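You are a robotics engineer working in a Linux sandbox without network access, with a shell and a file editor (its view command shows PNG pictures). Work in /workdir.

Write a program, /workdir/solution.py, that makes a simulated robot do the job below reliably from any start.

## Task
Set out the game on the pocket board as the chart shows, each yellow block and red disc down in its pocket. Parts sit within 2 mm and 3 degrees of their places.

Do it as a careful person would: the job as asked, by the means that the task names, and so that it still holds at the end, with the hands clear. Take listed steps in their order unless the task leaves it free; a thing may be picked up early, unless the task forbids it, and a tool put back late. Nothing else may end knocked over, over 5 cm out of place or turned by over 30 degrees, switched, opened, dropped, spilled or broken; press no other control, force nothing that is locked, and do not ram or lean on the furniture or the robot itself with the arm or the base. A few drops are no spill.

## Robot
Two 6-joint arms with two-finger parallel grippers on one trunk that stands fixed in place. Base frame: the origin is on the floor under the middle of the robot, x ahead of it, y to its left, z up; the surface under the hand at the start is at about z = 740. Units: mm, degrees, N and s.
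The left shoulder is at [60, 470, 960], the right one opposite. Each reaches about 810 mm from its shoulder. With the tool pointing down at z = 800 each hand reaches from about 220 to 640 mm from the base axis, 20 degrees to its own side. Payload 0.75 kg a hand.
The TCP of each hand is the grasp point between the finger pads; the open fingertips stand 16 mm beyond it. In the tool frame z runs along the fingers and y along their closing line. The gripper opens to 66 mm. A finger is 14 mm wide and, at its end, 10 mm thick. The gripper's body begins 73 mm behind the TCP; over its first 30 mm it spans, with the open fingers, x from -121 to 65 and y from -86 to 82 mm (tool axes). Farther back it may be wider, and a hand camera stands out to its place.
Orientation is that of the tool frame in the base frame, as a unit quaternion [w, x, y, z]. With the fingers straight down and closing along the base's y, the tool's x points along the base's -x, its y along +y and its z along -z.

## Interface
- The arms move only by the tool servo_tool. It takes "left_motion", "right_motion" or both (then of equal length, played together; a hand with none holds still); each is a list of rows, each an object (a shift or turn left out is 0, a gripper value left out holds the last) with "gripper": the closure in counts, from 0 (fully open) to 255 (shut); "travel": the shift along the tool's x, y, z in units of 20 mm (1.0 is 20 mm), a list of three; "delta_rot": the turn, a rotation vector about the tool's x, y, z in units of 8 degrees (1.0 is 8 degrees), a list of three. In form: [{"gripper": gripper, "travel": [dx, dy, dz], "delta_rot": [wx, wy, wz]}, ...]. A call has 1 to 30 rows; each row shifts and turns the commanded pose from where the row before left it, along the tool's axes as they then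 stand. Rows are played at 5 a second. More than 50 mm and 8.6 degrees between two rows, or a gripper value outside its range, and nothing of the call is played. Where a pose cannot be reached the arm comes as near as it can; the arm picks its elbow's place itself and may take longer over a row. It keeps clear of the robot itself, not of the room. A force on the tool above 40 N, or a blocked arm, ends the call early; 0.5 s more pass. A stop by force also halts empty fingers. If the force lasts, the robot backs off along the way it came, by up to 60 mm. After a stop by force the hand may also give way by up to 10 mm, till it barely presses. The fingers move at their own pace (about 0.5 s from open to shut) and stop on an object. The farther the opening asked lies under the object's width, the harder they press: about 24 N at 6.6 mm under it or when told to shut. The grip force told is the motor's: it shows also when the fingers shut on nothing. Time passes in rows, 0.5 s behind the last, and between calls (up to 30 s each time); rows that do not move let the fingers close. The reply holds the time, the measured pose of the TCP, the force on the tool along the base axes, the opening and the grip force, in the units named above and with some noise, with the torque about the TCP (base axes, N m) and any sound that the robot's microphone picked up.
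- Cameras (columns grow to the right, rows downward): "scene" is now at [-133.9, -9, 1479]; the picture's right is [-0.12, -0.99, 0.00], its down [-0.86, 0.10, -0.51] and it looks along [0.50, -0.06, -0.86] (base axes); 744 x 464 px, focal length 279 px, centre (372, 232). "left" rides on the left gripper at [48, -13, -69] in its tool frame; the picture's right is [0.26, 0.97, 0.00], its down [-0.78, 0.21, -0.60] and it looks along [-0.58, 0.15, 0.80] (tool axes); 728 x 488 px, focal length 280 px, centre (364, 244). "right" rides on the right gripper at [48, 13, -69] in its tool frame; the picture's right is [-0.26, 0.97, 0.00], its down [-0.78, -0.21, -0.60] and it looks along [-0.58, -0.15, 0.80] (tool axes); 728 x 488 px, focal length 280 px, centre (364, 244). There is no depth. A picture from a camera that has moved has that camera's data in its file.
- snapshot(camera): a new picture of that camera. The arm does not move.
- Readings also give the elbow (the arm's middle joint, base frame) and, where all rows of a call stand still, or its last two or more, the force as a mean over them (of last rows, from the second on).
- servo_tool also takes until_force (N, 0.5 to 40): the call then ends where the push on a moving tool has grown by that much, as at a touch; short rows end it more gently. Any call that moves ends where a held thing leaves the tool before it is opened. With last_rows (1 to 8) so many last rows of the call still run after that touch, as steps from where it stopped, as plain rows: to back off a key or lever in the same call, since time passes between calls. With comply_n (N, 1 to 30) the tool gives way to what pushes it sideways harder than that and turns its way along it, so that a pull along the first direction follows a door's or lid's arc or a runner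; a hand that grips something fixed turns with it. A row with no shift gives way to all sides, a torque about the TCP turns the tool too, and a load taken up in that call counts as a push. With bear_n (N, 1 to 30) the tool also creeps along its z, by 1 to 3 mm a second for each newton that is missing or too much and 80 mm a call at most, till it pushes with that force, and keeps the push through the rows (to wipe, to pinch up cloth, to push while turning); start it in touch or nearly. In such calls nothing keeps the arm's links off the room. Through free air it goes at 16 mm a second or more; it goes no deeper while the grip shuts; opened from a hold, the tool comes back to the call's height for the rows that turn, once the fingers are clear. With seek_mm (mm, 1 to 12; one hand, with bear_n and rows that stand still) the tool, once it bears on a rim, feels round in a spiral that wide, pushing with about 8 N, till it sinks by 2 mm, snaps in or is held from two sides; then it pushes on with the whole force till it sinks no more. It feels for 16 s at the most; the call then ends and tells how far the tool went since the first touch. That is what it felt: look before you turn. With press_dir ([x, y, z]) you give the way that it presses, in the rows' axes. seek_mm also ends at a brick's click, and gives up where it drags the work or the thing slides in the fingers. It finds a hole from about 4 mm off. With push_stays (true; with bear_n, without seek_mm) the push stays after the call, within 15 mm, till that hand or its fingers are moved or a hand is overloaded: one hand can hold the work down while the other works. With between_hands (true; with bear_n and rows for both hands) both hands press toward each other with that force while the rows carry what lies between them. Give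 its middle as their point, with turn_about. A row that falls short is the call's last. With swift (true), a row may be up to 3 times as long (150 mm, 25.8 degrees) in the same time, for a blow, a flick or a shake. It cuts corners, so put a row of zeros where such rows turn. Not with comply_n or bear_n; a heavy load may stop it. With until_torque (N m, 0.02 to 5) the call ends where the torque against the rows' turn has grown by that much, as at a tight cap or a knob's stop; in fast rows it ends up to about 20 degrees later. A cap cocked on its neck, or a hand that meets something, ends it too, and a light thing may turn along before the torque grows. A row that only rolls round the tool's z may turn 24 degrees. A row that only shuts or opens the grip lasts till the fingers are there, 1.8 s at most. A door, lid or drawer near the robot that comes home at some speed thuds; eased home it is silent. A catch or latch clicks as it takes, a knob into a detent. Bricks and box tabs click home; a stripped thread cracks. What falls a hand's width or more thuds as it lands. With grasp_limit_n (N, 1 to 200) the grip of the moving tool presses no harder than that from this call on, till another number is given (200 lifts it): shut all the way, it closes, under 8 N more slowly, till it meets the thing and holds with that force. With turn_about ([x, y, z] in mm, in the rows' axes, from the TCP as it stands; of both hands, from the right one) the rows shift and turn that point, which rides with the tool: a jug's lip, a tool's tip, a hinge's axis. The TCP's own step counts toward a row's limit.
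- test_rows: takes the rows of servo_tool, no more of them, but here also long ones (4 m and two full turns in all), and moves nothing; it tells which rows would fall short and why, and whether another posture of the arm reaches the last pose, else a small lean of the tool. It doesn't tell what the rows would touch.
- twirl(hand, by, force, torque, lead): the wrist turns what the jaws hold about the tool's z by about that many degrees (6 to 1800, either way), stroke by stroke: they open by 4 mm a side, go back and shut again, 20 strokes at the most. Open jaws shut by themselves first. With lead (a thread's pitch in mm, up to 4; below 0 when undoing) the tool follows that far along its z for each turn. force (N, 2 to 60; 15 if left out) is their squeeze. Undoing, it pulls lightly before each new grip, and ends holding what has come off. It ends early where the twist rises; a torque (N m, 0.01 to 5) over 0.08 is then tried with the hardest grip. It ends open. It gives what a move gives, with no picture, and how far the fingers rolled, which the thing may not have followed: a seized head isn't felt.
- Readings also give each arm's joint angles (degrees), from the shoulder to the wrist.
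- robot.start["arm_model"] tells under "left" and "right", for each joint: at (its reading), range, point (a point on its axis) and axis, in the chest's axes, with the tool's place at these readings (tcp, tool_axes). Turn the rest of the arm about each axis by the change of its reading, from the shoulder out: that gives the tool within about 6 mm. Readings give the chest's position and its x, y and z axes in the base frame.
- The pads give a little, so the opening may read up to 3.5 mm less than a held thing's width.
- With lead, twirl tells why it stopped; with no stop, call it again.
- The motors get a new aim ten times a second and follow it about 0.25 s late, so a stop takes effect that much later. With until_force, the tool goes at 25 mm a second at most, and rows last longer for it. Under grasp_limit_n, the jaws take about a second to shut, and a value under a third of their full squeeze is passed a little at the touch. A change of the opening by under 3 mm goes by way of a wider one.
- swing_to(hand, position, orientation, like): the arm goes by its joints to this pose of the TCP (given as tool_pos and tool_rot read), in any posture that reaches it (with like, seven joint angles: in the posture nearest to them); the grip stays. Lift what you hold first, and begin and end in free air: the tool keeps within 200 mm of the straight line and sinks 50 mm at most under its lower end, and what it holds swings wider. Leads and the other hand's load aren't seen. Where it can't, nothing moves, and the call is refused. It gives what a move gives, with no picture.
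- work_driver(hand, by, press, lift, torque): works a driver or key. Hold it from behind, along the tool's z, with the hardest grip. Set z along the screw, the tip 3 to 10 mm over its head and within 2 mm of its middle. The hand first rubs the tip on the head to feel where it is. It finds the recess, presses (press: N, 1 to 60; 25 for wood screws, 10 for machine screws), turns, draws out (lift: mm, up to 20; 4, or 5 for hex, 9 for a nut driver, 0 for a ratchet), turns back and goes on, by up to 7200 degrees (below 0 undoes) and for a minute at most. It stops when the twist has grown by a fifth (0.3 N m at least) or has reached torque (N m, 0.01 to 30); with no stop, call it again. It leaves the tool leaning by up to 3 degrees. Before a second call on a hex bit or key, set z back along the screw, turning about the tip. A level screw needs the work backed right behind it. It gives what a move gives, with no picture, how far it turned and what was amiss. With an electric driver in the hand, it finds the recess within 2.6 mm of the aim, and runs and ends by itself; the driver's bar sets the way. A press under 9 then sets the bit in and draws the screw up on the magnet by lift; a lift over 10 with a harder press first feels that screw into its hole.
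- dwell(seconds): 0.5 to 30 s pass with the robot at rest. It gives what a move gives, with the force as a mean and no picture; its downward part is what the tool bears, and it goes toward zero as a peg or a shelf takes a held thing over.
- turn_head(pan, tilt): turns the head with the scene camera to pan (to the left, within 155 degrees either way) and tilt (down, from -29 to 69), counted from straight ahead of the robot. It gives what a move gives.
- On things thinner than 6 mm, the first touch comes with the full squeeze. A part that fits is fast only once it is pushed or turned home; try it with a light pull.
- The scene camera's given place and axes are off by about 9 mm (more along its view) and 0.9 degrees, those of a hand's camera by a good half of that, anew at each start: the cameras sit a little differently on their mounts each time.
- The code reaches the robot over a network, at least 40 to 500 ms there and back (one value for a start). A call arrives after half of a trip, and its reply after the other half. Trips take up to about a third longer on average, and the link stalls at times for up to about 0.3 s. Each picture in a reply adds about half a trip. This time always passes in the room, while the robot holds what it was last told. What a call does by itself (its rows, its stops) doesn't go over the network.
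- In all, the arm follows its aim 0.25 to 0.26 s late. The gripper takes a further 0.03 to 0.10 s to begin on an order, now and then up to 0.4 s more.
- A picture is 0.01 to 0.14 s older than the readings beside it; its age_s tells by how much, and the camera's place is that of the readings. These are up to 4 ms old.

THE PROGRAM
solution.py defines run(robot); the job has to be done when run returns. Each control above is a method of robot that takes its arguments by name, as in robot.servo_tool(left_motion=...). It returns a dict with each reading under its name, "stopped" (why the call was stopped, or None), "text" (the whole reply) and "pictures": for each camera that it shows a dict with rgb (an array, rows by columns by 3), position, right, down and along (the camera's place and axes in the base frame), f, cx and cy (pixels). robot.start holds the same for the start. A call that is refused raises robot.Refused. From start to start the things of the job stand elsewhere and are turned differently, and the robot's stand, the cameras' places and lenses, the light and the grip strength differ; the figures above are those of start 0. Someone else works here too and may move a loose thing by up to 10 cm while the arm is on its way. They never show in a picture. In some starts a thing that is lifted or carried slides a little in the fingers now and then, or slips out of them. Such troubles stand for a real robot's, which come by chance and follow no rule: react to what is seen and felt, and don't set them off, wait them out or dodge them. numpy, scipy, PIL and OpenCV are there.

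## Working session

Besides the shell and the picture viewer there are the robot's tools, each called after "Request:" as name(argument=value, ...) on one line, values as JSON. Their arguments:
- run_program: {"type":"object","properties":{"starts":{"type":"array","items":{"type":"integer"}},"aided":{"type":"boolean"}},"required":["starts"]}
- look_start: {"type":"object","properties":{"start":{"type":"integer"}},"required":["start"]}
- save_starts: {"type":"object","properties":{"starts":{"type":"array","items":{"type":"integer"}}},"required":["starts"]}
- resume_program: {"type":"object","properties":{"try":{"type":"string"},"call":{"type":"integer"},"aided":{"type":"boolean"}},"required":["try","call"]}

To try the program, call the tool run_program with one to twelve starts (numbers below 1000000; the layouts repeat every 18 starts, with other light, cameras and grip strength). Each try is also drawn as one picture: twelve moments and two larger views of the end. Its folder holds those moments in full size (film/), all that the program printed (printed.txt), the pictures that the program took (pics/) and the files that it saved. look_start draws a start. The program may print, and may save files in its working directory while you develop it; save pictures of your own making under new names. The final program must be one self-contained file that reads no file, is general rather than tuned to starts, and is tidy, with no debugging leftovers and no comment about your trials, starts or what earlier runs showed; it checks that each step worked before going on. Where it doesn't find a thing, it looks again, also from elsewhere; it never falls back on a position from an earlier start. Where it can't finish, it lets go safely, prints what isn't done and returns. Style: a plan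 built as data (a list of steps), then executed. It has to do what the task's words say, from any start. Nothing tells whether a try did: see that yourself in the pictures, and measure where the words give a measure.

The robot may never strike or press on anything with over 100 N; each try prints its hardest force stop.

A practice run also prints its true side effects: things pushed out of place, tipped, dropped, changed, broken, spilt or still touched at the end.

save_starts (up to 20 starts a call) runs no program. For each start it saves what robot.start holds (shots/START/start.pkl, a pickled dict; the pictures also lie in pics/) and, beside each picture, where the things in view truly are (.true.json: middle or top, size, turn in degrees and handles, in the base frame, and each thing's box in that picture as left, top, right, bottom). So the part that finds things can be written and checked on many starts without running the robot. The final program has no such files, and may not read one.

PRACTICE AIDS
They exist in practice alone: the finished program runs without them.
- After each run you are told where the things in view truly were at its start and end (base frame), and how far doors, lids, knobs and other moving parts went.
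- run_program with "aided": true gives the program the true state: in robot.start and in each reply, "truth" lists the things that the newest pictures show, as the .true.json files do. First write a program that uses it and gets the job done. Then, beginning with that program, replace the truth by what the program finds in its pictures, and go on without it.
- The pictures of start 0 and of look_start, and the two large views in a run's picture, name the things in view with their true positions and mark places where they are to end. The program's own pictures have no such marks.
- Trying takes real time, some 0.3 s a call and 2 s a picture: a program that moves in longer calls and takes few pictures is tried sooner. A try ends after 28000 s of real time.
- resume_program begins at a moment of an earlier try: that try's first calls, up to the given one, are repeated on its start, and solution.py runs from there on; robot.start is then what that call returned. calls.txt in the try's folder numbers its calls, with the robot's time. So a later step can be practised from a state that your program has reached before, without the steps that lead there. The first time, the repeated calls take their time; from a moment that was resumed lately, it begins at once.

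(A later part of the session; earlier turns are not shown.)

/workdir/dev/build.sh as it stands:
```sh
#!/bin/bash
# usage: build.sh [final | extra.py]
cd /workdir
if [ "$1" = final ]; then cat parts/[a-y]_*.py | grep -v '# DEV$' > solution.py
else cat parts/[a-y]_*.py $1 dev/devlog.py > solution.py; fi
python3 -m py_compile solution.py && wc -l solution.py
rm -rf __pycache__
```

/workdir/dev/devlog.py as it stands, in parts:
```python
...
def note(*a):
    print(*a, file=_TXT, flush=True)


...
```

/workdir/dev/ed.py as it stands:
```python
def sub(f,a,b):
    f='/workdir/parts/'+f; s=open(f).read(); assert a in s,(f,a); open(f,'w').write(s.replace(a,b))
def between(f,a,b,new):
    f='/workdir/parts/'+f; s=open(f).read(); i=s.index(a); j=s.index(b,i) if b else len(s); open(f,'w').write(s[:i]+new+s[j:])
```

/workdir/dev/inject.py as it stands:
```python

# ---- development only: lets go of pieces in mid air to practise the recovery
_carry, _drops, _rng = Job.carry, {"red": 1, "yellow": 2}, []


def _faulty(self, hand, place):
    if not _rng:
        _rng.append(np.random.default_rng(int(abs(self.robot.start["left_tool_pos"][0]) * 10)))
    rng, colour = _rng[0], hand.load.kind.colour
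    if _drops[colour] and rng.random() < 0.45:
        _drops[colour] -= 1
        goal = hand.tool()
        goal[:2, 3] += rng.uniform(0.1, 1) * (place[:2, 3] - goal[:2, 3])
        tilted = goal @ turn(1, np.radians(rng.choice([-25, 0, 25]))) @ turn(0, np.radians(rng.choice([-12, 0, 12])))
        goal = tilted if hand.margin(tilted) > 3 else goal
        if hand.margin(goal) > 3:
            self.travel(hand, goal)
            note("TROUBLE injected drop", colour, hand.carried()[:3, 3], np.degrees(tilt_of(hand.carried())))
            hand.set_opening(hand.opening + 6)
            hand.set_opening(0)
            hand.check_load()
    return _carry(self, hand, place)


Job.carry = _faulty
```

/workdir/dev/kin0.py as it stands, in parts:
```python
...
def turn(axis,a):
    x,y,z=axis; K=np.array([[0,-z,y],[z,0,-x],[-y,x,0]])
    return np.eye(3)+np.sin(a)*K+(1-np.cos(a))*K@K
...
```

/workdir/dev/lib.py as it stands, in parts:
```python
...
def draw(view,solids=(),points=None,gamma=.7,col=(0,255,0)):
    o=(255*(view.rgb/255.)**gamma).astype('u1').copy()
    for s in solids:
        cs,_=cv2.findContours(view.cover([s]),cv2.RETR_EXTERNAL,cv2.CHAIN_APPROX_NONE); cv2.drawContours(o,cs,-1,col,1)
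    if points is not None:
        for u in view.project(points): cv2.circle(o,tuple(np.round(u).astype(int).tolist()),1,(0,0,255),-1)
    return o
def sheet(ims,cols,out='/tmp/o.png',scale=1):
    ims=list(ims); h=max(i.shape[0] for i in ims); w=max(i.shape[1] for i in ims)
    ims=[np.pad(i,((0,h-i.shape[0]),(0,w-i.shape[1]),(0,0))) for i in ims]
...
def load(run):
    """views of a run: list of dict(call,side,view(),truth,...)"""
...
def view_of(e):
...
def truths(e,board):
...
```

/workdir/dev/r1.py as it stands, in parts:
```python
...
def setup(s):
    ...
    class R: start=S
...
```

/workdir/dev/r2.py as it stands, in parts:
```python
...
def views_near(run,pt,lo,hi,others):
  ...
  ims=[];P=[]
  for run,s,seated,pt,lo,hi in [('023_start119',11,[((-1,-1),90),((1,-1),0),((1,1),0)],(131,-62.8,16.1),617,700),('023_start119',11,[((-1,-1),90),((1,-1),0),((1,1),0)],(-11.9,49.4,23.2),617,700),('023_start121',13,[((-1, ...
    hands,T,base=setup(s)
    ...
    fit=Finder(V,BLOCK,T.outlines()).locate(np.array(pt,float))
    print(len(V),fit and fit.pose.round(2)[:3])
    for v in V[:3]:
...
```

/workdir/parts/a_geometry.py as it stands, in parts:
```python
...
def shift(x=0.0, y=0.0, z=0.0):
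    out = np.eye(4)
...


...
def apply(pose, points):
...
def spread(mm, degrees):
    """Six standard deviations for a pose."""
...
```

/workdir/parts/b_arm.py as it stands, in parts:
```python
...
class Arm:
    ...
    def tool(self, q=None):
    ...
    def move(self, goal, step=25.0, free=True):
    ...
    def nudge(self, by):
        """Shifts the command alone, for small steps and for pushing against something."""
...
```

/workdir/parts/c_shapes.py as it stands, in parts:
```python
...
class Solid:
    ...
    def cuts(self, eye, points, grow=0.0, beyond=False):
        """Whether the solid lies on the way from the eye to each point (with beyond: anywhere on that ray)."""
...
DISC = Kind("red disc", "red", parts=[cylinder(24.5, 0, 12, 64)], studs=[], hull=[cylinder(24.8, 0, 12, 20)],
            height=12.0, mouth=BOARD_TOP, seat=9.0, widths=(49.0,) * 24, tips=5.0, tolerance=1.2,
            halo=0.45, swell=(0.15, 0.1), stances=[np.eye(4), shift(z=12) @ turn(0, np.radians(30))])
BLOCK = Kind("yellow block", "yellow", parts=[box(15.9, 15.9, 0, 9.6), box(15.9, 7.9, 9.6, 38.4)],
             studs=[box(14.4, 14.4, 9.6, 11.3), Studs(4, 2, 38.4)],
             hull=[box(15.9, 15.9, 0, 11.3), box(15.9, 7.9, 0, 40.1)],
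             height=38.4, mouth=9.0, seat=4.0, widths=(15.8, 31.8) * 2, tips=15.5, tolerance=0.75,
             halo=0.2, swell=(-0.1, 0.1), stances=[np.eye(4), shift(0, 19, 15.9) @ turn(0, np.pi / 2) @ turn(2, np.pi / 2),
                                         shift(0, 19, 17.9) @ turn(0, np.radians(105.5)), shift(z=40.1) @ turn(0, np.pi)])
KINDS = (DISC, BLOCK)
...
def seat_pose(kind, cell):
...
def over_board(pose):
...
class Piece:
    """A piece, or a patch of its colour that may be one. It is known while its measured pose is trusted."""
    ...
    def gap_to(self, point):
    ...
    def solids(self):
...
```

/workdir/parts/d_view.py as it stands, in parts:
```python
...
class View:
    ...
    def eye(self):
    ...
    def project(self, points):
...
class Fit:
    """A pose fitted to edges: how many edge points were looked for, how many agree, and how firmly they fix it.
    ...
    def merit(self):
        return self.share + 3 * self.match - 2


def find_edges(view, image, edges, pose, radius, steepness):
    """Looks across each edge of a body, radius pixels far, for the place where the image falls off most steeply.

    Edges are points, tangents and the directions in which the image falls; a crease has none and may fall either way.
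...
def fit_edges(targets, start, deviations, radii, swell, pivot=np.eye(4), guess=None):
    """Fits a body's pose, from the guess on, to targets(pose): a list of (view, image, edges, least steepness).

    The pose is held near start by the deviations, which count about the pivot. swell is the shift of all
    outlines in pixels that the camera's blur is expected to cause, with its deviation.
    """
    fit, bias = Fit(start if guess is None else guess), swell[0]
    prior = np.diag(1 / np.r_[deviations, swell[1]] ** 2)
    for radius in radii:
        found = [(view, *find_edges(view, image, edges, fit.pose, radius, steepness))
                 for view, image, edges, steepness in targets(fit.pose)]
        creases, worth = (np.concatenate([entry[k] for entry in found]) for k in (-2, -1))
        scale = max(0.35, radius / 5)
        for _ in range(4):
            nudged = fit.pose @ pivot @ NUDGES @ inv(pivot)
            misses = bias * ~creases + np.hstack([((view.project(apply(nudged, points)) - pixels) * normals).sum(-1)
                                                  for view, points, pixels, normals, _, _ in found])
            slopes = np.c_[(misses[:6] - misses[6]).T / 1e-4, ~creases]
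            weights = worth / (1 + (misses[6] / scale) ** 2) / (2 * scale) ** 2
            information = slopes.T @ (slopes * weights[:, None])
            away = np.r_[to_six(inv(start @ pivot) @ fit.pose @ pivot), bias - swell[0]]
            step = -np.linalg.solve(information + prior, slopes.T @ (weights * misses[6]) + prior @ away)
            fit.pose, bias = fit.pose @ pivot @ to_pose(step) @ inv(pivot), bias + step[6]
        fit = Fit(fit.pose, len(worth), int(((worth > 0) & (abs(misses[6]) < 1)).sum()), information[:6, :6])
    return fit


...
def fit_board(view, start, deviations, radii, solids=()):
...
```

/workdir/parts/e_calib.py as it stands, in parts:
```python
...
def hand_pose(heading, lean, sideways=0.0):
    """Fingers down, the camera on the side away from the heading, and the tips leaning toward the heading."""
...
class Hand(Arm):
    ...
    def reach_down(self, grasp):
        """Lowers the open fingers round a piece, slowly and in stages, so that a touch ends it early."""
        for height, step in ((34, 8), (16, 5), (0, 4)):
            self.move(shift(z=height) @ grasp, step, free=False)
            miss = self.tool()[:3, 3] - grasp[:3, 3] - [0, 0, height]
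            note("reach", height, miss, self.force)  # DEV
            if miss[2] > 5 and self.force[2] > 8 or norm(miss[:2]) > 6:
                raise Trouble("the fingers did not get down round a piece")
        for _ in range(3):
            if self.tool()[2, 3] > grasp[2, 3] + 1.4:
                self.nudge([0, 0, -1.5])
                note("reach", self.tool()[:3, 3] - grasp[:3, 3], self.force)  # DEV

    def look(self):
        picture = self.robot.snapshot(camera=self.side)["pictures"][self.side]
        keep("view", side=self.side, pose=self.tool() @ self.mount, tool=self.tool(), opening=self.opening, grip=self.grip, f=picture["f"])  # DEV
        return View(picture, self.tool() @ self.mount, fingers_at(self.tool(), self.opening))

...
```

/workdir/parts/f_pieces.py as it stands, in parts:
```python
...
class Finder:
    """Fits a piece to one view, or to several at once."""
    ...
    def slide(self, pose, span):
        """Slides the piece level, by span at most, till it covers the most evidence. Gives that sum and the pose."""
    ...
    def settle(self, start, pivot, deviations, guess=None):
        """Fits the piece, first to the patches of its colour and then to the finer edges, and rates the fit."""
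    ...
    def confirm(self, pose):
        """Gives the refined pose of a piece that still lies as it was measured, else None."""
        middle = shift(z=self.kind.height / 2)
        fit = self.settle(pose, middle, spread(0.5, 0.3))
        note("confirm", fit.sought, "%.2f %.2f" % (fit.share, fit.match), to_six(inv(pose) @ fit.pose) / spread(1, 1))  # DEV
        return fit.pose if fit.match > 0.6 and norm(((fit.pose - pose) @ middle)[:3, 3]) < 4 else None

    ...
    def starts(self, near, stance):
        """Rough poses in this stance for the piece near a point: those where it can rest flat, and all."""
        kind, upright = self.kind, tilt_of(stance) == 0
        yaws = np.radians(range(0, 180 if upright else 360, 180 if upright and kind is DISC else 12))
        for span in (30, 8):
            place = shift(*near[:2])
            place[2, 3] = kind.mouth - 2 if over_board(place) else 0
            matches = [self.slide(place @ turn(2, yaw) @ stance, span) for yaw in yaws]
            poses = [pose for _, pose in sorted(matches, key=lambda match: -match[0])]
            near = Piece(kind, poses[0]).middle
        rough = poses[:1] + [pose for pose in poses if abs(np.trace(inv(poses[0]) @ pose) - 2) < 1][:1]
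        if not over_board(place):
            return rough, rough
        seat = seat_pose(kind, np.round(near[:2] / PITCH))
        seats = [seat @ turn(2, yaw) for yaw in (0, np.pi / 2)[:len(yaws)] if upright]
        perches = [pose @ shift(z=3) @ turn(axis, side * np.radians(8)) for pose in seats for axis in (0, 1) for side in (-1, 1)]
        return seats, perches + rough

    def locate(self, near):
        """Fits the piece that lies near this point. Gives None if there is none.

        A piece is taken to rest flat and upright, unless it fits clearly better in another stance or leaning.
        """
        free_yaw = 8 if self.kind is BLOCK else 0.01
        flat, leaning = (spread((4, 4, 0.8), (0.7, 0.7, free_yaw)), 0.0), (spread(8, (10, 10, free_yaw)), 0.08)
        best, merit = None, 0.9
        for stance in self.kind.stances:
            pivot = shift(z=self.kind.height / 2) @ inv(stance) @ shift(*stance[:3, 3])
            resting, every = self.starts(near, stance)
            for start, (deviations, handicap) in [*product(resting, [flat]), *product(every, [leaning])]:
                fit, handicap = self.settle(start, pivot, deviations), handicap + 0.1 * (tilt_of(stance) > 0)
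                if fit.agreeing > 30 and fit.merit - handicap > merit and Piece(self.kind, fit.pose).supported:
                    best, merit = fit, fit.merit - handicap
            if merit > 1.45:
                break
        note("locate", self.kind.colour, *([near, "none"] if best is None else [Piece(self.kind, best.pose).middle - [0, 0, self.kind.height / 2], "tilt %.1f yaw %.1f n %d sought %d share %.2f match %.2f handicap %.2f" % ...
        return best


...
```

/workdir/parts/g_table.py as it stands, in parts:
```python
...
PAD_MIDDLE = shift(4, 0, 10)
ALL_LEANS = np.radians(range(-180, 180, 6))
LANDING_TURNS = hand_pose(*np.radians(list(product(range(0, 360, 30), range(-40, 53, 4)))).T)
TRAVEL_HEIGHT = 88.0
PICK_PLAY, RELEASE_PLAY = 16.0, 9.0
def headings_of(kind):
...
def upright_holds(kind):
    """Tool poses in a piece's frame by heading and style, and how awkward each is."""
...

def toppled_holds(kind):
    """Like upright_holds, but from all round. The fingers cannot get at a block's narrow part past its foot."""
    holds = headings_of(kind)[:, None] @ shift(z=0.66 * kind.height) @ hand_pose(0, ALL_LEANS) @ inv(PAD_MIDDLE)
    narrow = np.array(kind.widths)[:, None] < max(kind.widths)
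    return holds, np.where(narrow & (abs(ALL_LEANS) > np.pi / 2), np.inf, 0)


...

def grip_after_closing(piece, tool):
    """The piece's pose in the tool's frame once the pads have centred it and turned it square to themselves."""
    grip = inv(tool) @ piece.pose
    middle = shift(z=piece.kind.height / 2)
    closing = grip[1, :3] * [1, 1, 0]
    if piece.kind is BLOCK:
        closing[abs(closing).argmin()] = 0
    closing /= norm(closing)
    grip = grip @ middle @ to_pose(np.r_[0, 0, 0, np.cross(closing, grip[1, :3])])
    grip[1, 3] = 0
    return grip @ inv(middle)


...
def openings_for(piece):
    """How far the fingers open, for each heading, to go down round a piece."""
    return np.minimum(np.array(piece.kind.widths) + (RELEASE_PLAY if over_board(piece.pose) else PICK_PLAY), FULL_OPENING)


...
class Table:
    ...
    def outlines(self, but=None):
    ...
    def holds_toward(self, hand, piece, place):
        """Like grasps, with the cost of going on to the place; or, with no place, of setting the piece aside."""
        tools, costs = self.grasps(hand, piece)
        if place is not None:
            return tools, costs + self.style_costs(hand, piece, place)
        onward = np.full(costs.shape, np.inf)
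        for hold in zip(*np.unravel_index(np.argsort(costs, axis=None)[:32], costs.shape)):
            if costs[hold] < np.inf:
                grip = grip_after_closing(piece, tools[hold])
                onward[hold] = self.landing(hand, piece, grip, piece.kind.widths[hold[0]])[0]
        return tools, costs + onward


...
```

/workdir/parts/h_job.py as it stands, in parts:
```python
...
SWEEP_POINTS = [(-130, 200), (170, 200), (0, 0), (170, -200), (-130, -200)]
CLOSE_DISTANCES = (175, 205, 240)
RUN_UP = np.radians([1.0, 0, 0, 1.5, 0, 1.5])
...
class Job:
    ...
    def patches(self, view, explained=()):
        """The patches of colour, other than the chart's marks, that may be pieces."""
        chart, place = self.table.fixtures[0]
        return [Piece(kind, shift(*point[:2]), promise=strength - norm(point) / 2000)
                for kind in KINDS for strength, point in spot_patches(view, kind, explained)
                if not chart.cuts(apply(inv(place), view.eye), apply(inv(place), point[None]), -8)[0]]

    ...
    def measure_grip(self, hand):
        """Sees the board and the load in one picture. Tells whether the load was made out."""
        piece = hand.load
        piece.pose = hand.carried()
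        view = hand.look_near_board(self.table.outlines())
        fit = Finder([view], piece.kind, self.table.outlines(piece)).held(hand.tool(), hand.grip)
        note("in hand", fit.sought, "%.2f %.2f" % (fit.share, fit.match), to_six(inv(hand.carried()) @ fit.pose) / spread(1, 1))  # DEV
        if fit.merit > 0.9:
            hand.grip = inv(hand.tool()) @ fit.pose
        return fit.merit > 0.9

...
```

```bash
cd /workdir/dev; cat > /tmp/e.py <<'EOF'
from ed import *
between('g_table.py','def toppled_holds(kind):','def grip_after_closing','''def toppled_holds(kind, leans=range(-180, 180, 6), shorts=(0, 0.5, 1)):
    """Like upright_holds, but from all round. The fingers cannot get at a block's narrow part past its foot."""
    leans, shorts = np.array(list(product(leans, shorts))).T
    tools = hand_pose(0, np.radians(leans)) @ inv(PAD_MIDDLE)
    tools[:, :3, 3] -= min(kind.height / 3, 8) * shorts[:, None] * tools[:, :3, 2]
    narrow = np.array(kind.widths)[:, None] < max(kind.widths)
    return (headings_of(kind)[:, None] @ shift(z=0.66 * kind.height) @ tools,
            np.where(narrow & (abs(leans) > 90), np.inf, 8 * shorts ** 2))


UPRIGHT_HOLDS = {kind: upright_holds(kind) for kind in KINDS}
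TOPPLED_HOLDS = {kind: toppled_holds(kind) for kind in KINDS}
RIGHTING_HOLDS = toppled_holds(BLOCK, (-60, -54, 66, 72), [0])[0].reshape(-1, 4, 4)


''')
sub('g_table.py','ALL_LEANS = np.radians(range(-180, 180, 6))\n','')
sub('g_table.py','np.argsort(costs, axis=None)[:32]','np.argsort(costs, axis=None)[:64]')
sub('g_table.py','(RELEASE_PLAY if over_board(piece.pose) else PICK_PLAY)','(RELEASE_PLAY if over_board(piece.pose) or piece.toppled else PICK_PLAY)')
sub('e_calib.py','''        for height, step in ((34, 8), (16, 5), (0, 4)):''','''        for height, step in ((34, 8), (16, 5), (0.5, 4)):''')
between('e_calib.py','''        for _ in range(3):
            if self.tool()[2, 3] > grasp''','''    def look(self)''','''        for _ in range(4):
            if self.tool()[2, 3] > grasp[2, 3] + 1.4:
                self.nudge([0, 0, -1.5])
            elif self.tool()[2, 3] < grasp[2, 3] - 2.3:
                self.move(shift(z=10) @ grasp, 4, free=False)
                self.move(shift(z=2) @ grasp, 3, free=False)
        note("reach", self.tool()[:3, 3] - grasp[:3, 3], self.force)  # DEV

''')
EOF
PYTHONPATH=. python3 /tmp/e.py; export OMP_NUM_THREADS=1; (python3 r3.py 0 30 > /tmp/a.txt &  python3 r3.py 30 60 > /tmp/b.txt; wait); cat /tmp/a.txt /tmp/b.txt
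```

```text
Still running in the background as job /tmp/bash_jobs.1000/16b12fdd2b9f (pid 1529).
```

```bash
cat /tmp/a.txt /tmp/b.txt
```

```text
26 | 8 | 2 | on | NONE [-65.  16.  22.] axis [ 0.9 -0.3 -0.3] | 0.1s
29 30 last took 20.3s
44 | 8 | 2 | on | NONE [-48. -52.  22.] axis [-0.3 -0.9 -0.3] | 0.0s
47 | 11 | 2 | off | NONE [ 43. 129.  13.] axis [-0.9  0.4 -0.3] | 0.0s
55 | 1 | 1 | off | NONE [-113.  188.   16.] axis [-0.8  0.6  0. ] | 0.1s
27 30 last took 21.6s
```

```bash
cd /workdir/dev; cat > /tmp/e.py <<'EOF'
from ed import *
between('f_pieces.py','''        for span in (30, 8):''','''            poses = [pose for _, pose in sorted(matches''','''        for span in (30, 8):
            on_board = over_board(shift(*near))
            heights = (kind.mouth - 2, DISC.seat + DISC.height) if on_board else (0,)
            matches = [self.slide(shift(*near[:2], z) @ turn(2, yaw) @ stance, span) for yaw, z in product(yaws, heights)]
''')
sub('f_pieces.py','''        if not over_board(place):
            return rough, rough''','''        if not on_board:
            return rough, rough''')
EOF
PYTHONPATH=. python3 /tmp/e.py; sed -i 's/^    print(len(V),fit and fit.pose.round(2)\[:3\])/    print(len(V),fit and (fit.pose.round(2)[:3].tolist(),fit.share,fit.match))/' r2.py; OMP_NUM_THREADS=1 python3 r2.py
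```

```text
4 ([[-0.01, 0.99, 0.11, 128.76], [-0.0, -0.11, 0.99, -81.88], [1.0, 0.01, 0.0, 16.16]], 0.838479809976247, np.float32(0.9660769))
4 ([[0.71, -0.07, -0.71, 1.65], [-0.69, 0.17, -0.71, 62.92], [0.17, 0.98, 0.07, 21.95]], 0.7058823529411765, np.float32(0.9633666))
4 None
4 ([[-0.0, 0.24, -0.97, -35.14], [-0.0, 0.97, 0.24, 69.34], [1.0, 0.0, -0.0, 37.15]], 0.6900958466453674, np.float32(0.92012435))
```

View /tmp/o.png

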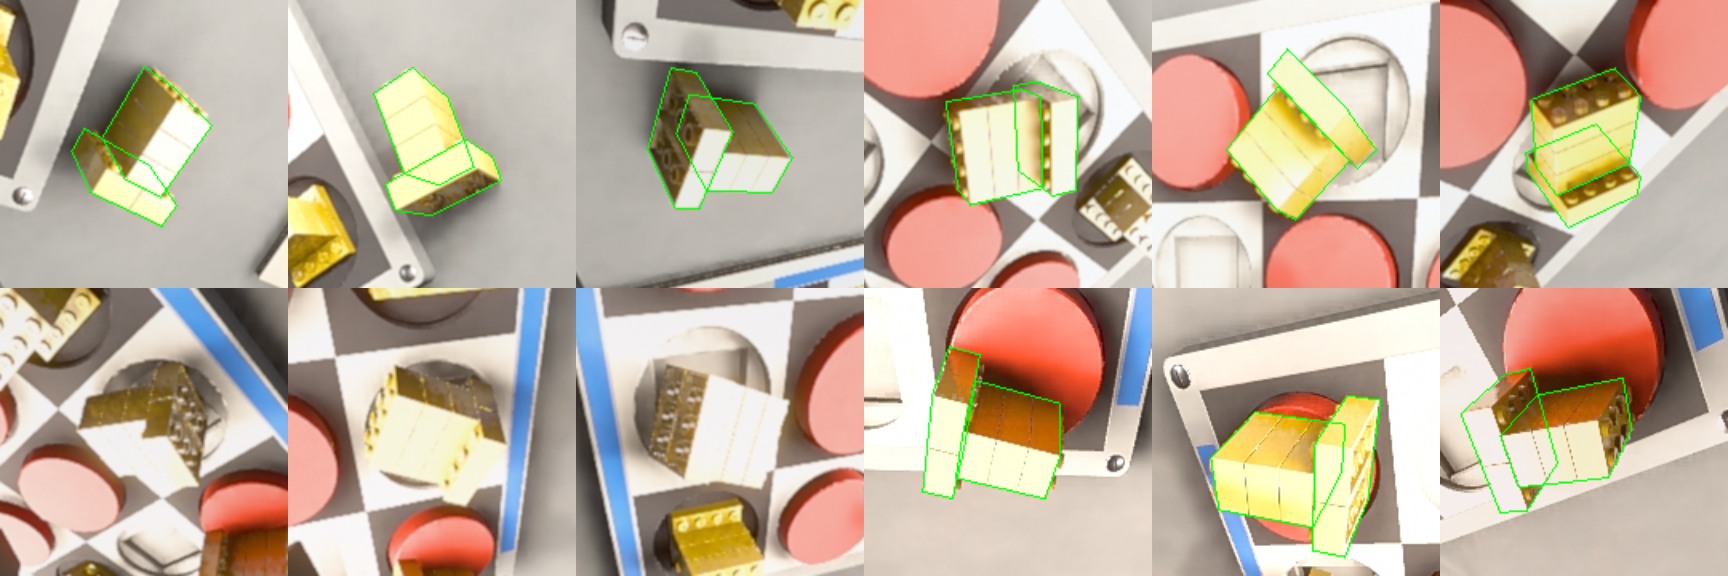

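```bash
cd /workdir/dev; grep 'locate yellow \[-[56][0-9]\.[0-9]* *-\?[0-9]\.' ../runs/023_start121/notes.txt | cut -c1-130 | head -12; cat > r4.py <<'EOF'
from r2 import *
hands,T,base=setup(13)
T.pieces+=[Piece(BLOCK,seat_pose(BLOCK,c)@turn(2,np.radians(y)),True) for c,y in [((-1,-1),0),((1,-1),0),((1,1),90)]]
pt=np.array([-59,-5,23.])
A=views_near('023_start121',pt,1000,1700,T.outlines()); print(len(A))
V=A[-4:]
F=Finder(V,BLOCK,T.outlines()); R=[]
for k,stance in enumerate(BLOCK.stances):
    pivot = shift(z=19.2) @ inv(stance) @ shift(*stance[:3, 3])
    for st in F.starts(pt,stance)[1][-2:]:
        f=F.settle(st,pivot,spread(8,(10,10,8))); R.append(f)
        print(k,Piece(BLOCK,st).middle,st[:3,2],'->',Piece(BLOCK,f.pose).middle,f.pose[:3,2],'%.2f %.2f'%(f.share,f.match))
f=max(R,key=lambda f:f.merit); ims=[]
for v,s in zip(V,F.sights):
    c=np.round(v.project(pt)).astype(int)
    for o in draw(v,Piece(BLOCK,f.pose).solids()[:2]),np.repeat(np.clip(s.evidence*127+128,0,255).astype('u1')[...,None],3,2):
        ims.append(cv2.resize(np.pad(o,((70,70),(70,70),(0,0)))[c[1]:c[1]+140,c[0]:c[0]+140],None,fx=2,fy=2))
sheet(ims,4)
EOF
OMP_NUM_THREADS=1 python3 r4.py
```

```text
locate yellow [-58.66  -4.84   3.66] tilt 96.0 yaw 50.9 n 2 sought 319 share 0.86 match 0.80 handicap 0.18
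locate yellow [-58.63  -4.86   3.61] tilt 95.7 yaw 50.6 n 3 sought 435 share 0.83 match 0.86 handicap 0.18
locate yellow [-58.6   -4.86   3.57] tilt 95.9 yaw 50.5 n 4 sought 636 share 0.75 match 0.83 handicap 0.18
locate yellow [-58.6   -4.86  22.77] none
locate yellow [-58.6   -4.86  22.77] none
locate yellow [-57.99  -4.8    3.56] tilt 100.0 yaw 54.5 n 2 sought 383 share 0.62 match 0.89 handicap 0.18
locate yellow [-57.81  -4.7    3.28] tilt 99.5 yaw 55.6 n 3 sought 466 share 0.60 match 0.86 handicap 0.18
locate yellow [-57.81  -4.7   22.48] none
7
0 [-63.5  -4.3  26.2] [0. 0. 1.] -> [-65.34  -4.15  22.6 ] [0.03 0.1  0.99] 0.26 0.65
0 [-64.7  -3.9  26.2] [0. 0. 1.] -> [-67.23  -1.92  20.49] [0.08 0.06 0.99] 0.24 0.66
1 [-60.15  -7.4   22.9 ] [ 0.87 -0.5   0.  ] -> [-61.19  -6.8   20.69] [ 0.85 -0.51 -0.13] 0.36 0.74
1 [-63.49   0.1   22.9 ] [0.21 0.98 0.  ] -> [-61.31  -0.68  20.82] [ 0.16  0.99 -0.04] 0.20 0.62
2 [-58.05  -5.49  19.77] [ 0.92 -0.3  -0.27] -> [-58.07  -4.7   22.73] [ 0.92 -0.36 -0.14] 0.58 0.81
2 [-62.88   1.87  19.77] [ 0.2   0.94 -0.27] -> [-61.63  -0.2   16.79] [ 0.23  0.94 -0.26] 0.19 0.64
3 [-64.6  -5.4  27.9] [ 0.  0. -1.] -> [-64.62  -4.21  21.31] [-0.02  0.02 -1.  ] 0.21 0.61
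3 [-65.   -6.2  27.9] [ 0. -0. -1.] -> [-65.63  -5.66  22.98] [-0.02 -0.03 -1.  ] 0.21 0.52
```

View /tmp/o.png

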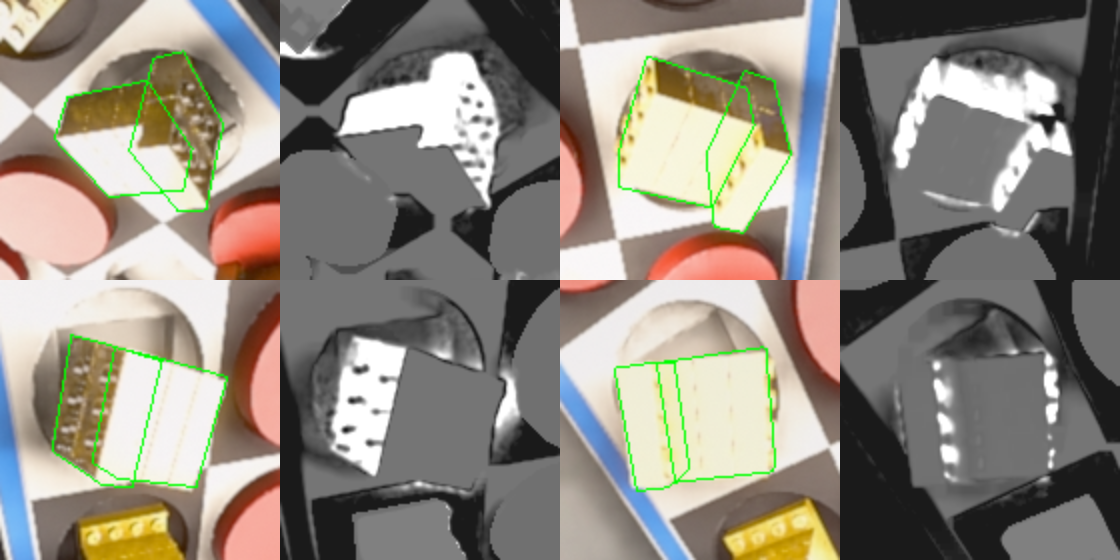

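```bash
cd /workdir/dev; cat > /tmp/e.py <<'EOF'
from ed import *
sub('f_pieces.py','best, merit = None, 0.9','best, merit = None, 0.0')
sub('f_pieces.py','''                if fit.agreeing > 30 and fit.merit - handicap > merit and Piece(self.kind, fit.pose).supported:''','''                if fit.convincing and fit.merit - handicap > merit and Piece(self.kind, fit.pose).supported:''')
sub('d_view.py','''        return self.share + 3 * self.match - 2
''','''        return self.share + 3 * self.match - 2

    @property
    def convincing(self):
        return self.agreeing > 30 and self.merit > 0.9
''')
sub('h_job.py','''        if fit.merit > 0.9:
            hand.grip = inv(hand.tool()) @ fit.pose
        return fit.merit > 0.9''','''        if fit.convincing:
            hand.grip = inv(hand.tool()) @ fit.pose
        return fit.convincing''')
sub('h_job.py','''        """The patches of colour, other than the chart's marks, that may be pieces."""''','''        """The patches of colour round the board, other than the chart's marks, that may be pieces."""''')
sub('h_job.py','''                if not chart.cuts(apply(inv(place), view.eye), apply(inv(place), point[None]), -8)[0]]''','''                if norm(point) < PLAY_AREA
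                and not chart.cuts(apply(inv(place), view.eye), apply(inv(place), point[None]), -8)[0]]''')
sub('h_job.py','CLOSE_DISTANCES = ','PLAY_AREA = 410.0\nCLOSE_DISTANCES = ')
EOF
PYTHONPATH=. python3 /tmp/e.py; cat > r5.py <<'EOF'
from r2 import *
import re
run='023_start121'
hands,T,base=setup(13)
seen=[];E=[e for e in load(run) if e['side']!='scene']
Fit.convincing=property(lambda s:s.agreeing>30 and s.merit>0.2)
for l in open(f'../runs/{run}/notes.txt'):
    if l.startswith('locate') and 'none' in l:
        pt=np.array([float(x) for x in re.findall(r'-?\d+\.?\d*',l)]); kind=DISC if 'red' in l else BLOCK
        if any(norm(pt-q)<12 for q in seen): continue
        seen.append(pt)
        if len(seen)%2!=int(sys.argv[1]): continue
        V=[]
        for e in E:
            loc=apply(inv(e['pose']),pt)
            if norm(loc[:2]/loc[2]-[0,-.37/.93])<.06 and 150<loc[2]<240 and len(V)<3 and (not V or e['call']-last<8):
                v=view_of(e); last=e['call']; tr=truths(e,np.array([427,0.]))
                b=fit_board(v,np.eye(4),spread(1.5,.4),(5,3,2,2),T.outlines())
                if b.agreeing>50 and b.share>.5: v.pose=inv(b.pose)@v.pose
                V.append(v)
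        if len(V)<2: continue
        others=[s for p in tr if p.tilt<5 and not (p.kind is kind and p.gap_to(pt)<15) for s in p.solids()]
        real=any(p.kind is kind and p.gap_to(pt)<35 for p in tr)
        fits=[Finder(V[:n],kind,others).locate(pt) for n in range(2,len(V)+1)]
        print(kind.colour,pt,'REAL' if real else '',*['-' if f is None else '%.2f'%f.merit for f in fits],end=' | ')
EOF
export OMP_NUM_THREADS=1; (python3 r5.py 0 > /tmp/a.txt &  python3 r5.py 1 > /tmp/b.txt; wait); cat /tmp/a.txt /tmp/b.txt | sed 's/  */ /g'
```

```text
yellow [-60. 81. 19.2] REAL 1.33 1.26 | yellow [ 39. 426. 19.2] - - | yellow [ 39. 483. 19.2] - - | yellow [204. 459. 19.2] - - | red [-21. 135. 6.] - - | yellow [ 51. 414. 19.2] - - | red [159. 387. 6.] 0.31 - | red [207. 435. 6.] - - | yellow [ 24. 471. 19.2] - - | yellow [-114. 405. 19.2] - | yellow [-60. 408. 19.2] - - | yellow [-48. 441. 19.2] - - | yellow [249. 471. 19.2] - - | red [255. 471. 6.] - - | yellow [-75. -3. 19.2] REAL 0.61 0.72 | red [231. 438. 6.] - - | red [ 0.07 -63.07 14.34] REAL 1.81 | red [156. 15. 6.] - - | red [216. 492. 6.] - - | yellow [ 27. 420. 19.2] - - | red [147. 435. 6.] - - | yellow [270. 420. 19.2] - - | yellow [201. 516. 19.2] - - | yellow [ 54. 471. 19.2] - - | yellow [-96. 462. 19.2] - - | red [-62.7 62.06 15.01] REAL 1.72 | red [171. 399. 6.] - - | red [171. 444. 6.] 0.39 0.22 | yellow [204. 405. 19.2] 0.51 0.35 | yellow [-39. 81. 19.2] REAL 1.04 1.07 | yellow [-12. 126. 19.2] 1.20 0.64 | red [153. -3. 6.] - - | red [198. 498. 6.] - - | red [-204. -243. 6.] - - | red [168. 432. 6.] - - | red [303. 537. 6.] - - | yellow [ 0. 411. 19.2] - - | red [270. 537. 6.] - - | yellow [210. 438. 19.2] - - | yellow [183. 519. 19.2] - - | yellow [231. 537. 19.2] - - | red [-60. 51. 6.] REAL 1.72 | yellow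 [-42. 63. 19.2] REAL 1.44 1.52 | yellow [ 30. 390. 19.2] - - | red [210. 102. 6.] - - | red [312. 462. 6.] - - | red [246. 417. 6.] - - | red [-165. -429. 6.] - - | yellow [267. 474. 19.2] - - | yellow [225. 438. 19.2] 0.56 - | yellow [216. 537. 19.2] - - | yellow [-58.6 -4.86 22.77] REAL 1.21 | 
```

```bash
cd /workdir/dev; ./build.sh dev/inject.py
```

```text
1692 solution.py
```

Request:
run_program(starts=[119,121,123,124], aided=true)

```text
start 119: the program ran to its end; ended at 3203 s after 1020 calls; force stops 0; side effects: none; picture: runs/024_start119/film.png
truly, at the start (base frame, mm): glued block middle [298.0, -256.0, 759.0], turned -84.0 degrees; thick disc middle [437.0, -276.0, 746.0], turned -30.0 degrees; glued block middle [594.0, -169.0, 759.0], turned -34.0 degrees; glued block middle [583.0, -93.0, 759.0], turned -102.0 degrees; thick disc middle [652.0, -255.0, 746.0], turned -74.0 degrees; thick disc middle [524.0, 169.0, 746.0], turned -143.0 degrees; thick disc middle [483.0, 50.0, 746.0], turned -41.0 degrees; glued block middle [575.0, 73.0, 759.0], turned 171.0 degrees; glued block middle [328.0, 152.0, 759.0], turned -116.0 degrees; yellow plug middle [481.0, 335.0, 746.0], turned -90.0 degrees; yellow lead middle [371.0, 366.0, 743.0]; yellow plug middle [481.0, 395.0, 746.0], turned -90.0 degrees
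truly, at the end (base frame, mm): glued block middle [489.0, -162.0, 763.0], turned 0.0 degrees; thick disc middle [427.0, -162.0, 755.0], turned -15.0 degrees; glued block middle [593.0, -146.0, 756.0], turned -18.0 degrees; glued block middle [489.0, -38.0, 763.0], turned -1.0 degrees; thick disc middle [489.0, -100.0, 755.0], turned -54.0 degrees; thick disc middle [365.0, -38.0, 755.0], turned -173.0 degrees; thick disc middle [428.0, -100.0, 755.0], turned 34.0 degrees; glued block middle [366.0, -161.0, 763.0], turned 90.0 degrees; glued block middle [426.0, -38.0, 763.0], turned -180.0 degrees; yellow lead middle [371.0, 366.0, 743.0]; yellow plug middle [481.0, 395.0, 746.0], turned -90.0 degrees; yellow plug middle [481.0, 335.0, 746.0], turned -90.0 degrees
Looking again: a red disc has slipped from the fingers.
Looking again: a yellow block has slipped from the fingers.
Looking again: a yellow block has slipped from the fingers.
Looking again: a yellow block is not where it was.
Looking again: a red disc has turned up in a new place.
Looking again: a red disc has turned up in a new place.
Looking again: a yellow block does not lie as it should yet.
Looking again: a yellow block does not lie as it should yet.
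Not done: yellow block in the near row, middle.

start 121: the program ran to its end; ended at 2302 s after 788 calls; force stops 0; side effects: none; picture: runs/024_start121/film.png
truly, at the start (base frame, mm): glued block middle [612.0, 129.0, 759.0], turned -76.0 degrees; thick disc middle [618.0, -192.0, 746.0], turned 7.0 degrees; glued block middle [369.0, -239.0, 759.0], turned -165.0 degrees; glued block middle [427.0, -172.0, 759.0], turned 151.0 degrees; thick disc middle [354.0, -166.0, 746.0], turned -123.0 degrees; thick disc middle [590.0, -15.0, 746.0], turned -168.0 degrees; thick disc middle [440.0, 194.0, 746.0], turned 76.0 degrees; glued block middle [491.0, -148.0, 759.0], turned 172.0 degrees; glued block middle [536.0, 256.0, 759.0], turned -13.0 degrees; yellow lead middle [371.0, 465.0, 743.0]
truly, at the end (base frame, mm): glued block middle [489.0, 63.0, 763.0], turned -90.0 degrees; thick disc middle [427.0, -1.0, 755.0], turned 37.0 degrees; glued block middle [365.0, -62.0, 763.0], turned 180.0 degrees; glued block middle [366.0, 0.0, 763.0], turned 180.0 degrees; thick disc middle [427.0, -62.0, 755.0], turned -140.0 degrees; thick disc middle [489.0, 0.0, 755.0], turned -138.0 degrees; thick disc middle [366.0, 62.0, 755.0], turned 60.0 degrees; glued block middle [489.0, -62.0, 763.0], turned -180.0 degrees; glued block middle [428.0, 61.0, 763.0], turned -90.0 degrees; yellow lead middle [371.0, 465.0, 743.0]; yellow plug middle [481.0, 435.0, 746.0], turned -90.0 degrees; yellow plug middle [481.0, 495.0, 746.0], turned -90.0 degrees
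Looking again: a red disc has slipped from the fingers.
Looking again: a yellow block has slipped from the fingers.
Looking again: a yellow block has slipped from the fingers.
Looking again: a yellow block does not lie as it should yet.
Looking again: a yellow block is not where it was.
The game is set out.

start 123: the program ran to its end; ended at 3016 s after 1006 calls; force stops 0; side effects: none; picture: runs/024_start123/film.png
truly, at the start (base frame, mm): glued block middle [469.0, -188.0, 759.0], turned -72.0 degrees; thick disc middle [326.0, -166.0, 746.0], turned -143.0 degrees; glued block middle [492.0, -93.0, 759.0], turned 71.0 degrees; glued block middle [529.0, 38.0, 759.0], turned -152.0 degrees; thick disc middle [367.0, -81.0, 746.0], turned -95.0 degrees; thick disc middle [455.0, 247.0, 746.0], turned 142.0 degrees; thick disc middle [575.0, 240.0, 746.0], turned 90.0 degrees; glued block middle [534.0, -174.0, 759.0], turned -45.0 degrees; glued block middle [306.0, 308.0, 759.0], turned -41.0 degrees; game chart middle [697.0, 21.0, 786.0], turned -90.0 degrees
truly, at the end (base frame, mm): glued block middle [314.0, -13.0, 763.0], turned -90.0 degrees; thick disc middle [377.0, 50.0, 755.0], turned 41.0 degrees; glued block middle [439.0, 112.0, 763.0], turned 180.0 degrees; thick disc middle [376.0, -12.0, 755.0], turned 13.0 degrees; thick disc middle [315.0, 112.0, 755.0], turned 114.0 degrees; thick disc middle [439.0, 50.0, 755.0], turned 58.0 degrees; glued block middle [439.0, -12.0, 763.0], turned 0.0 degrees; glued block middle [377.0, 112.0, 763.0], turned 0.0 degrees; yellow lead middle [321.0, 515.0, 743.0]; yellow plug middle [431.0, 485.0, 746.0], turned -90.0 degrees; yellow plug middle [431.0, 545.0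, 746.0], turned -90.0 degrees
Looking again: the right arm was stopped: stopped in row 8 (right hand): the held thing left the tool; the commanded pose is now the measured one.
Looking again: a red disc has slipped from the fingers.
Looking again: a red disc has turned up in a new place.
Looking again: a red disc has turned up in a new place.
Looking again: a yellow block has slipped from the fingers.
Looking again: a yellow block has slipped from the fingers.
Not done: yellow block in the near row, middle.

start 124: the program ran to its end; ended at 2199 s after 762 calls; force stops 0; side effects: none; picture: runs/024_start124/film.png
truly, at the start (base frame, mm): glued block middle [454.0, -338.0, 759.0], turned -34.0 degrees; thick disc middle [520.0, -257.0, 746.0], turned -18.0 degrees; glued block middle [585.0, -38.0, 759.0], turned 138.0 degrees; glued block middle [521.0, -330.0, 759.0], turned -52.0 degrees; thick disc middle [373.0, -284.0, 746.0], turned -37.0 degrees; thick disc middle [551.0, 197.0, 746.0], turned -124.0 degrees; thick disc middle [324.0, 131.0, 746.0], turned 6.0 degrees; glued block middle [571.0, 55.0, 759.0], turned 74.0 degrees; glued block middle [413.0, 133.0, 759.0], turned 51.0 degrees; yellow lead middle [371.0, 365.0, 743.0]
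truly, at the end (base frame, mm): glued block middle [366.0, -162.0, 763.0], turned 0.0 degrees; thick disc middle [489.0, -100.0, 755.0], turned -27.0 degrees; glued block middle [489.0, -39.0, 763.0], turned -180.0 degrees; glued block middle [489.0, -162.0, 763.0], turned -90.0 degrees; thick disc middle [427.0, -162.0, 755.0], turned -22.0 degrees; thick disc middle [365.0, -38.0, 755.0], turned -145.0 degrees; thick disc middle [427.0, -100.0, 755.0], turned 66.0 degrees; glued block middle [365.0, -101.0, 763.0], turned 0.0 degrees; glued block middle [427.0, -38.0, 763.0], turned -90.0 degrees; yellow lead middle [371.0, 365.0, 743.0]; yellow plug middle [481.0, 395.0, 746.0], turned -90.0 degrees; yellow plug middle [481.0, 335.0, 746.0], turned -90.0 degrees
Looking again: a red disc has slipped from the fingers.
Looking again: the left arm was stopped: stopped in row 14 (left hand): the held thing left the tool; the commanded pose is now the measured one.
Looking again: a yellow block has slipped from the fingers.
Looking again: a yellow block has slipped from the fingers.
Looking again: a yellow block does not lie as it should yet.
The game is set out.
```

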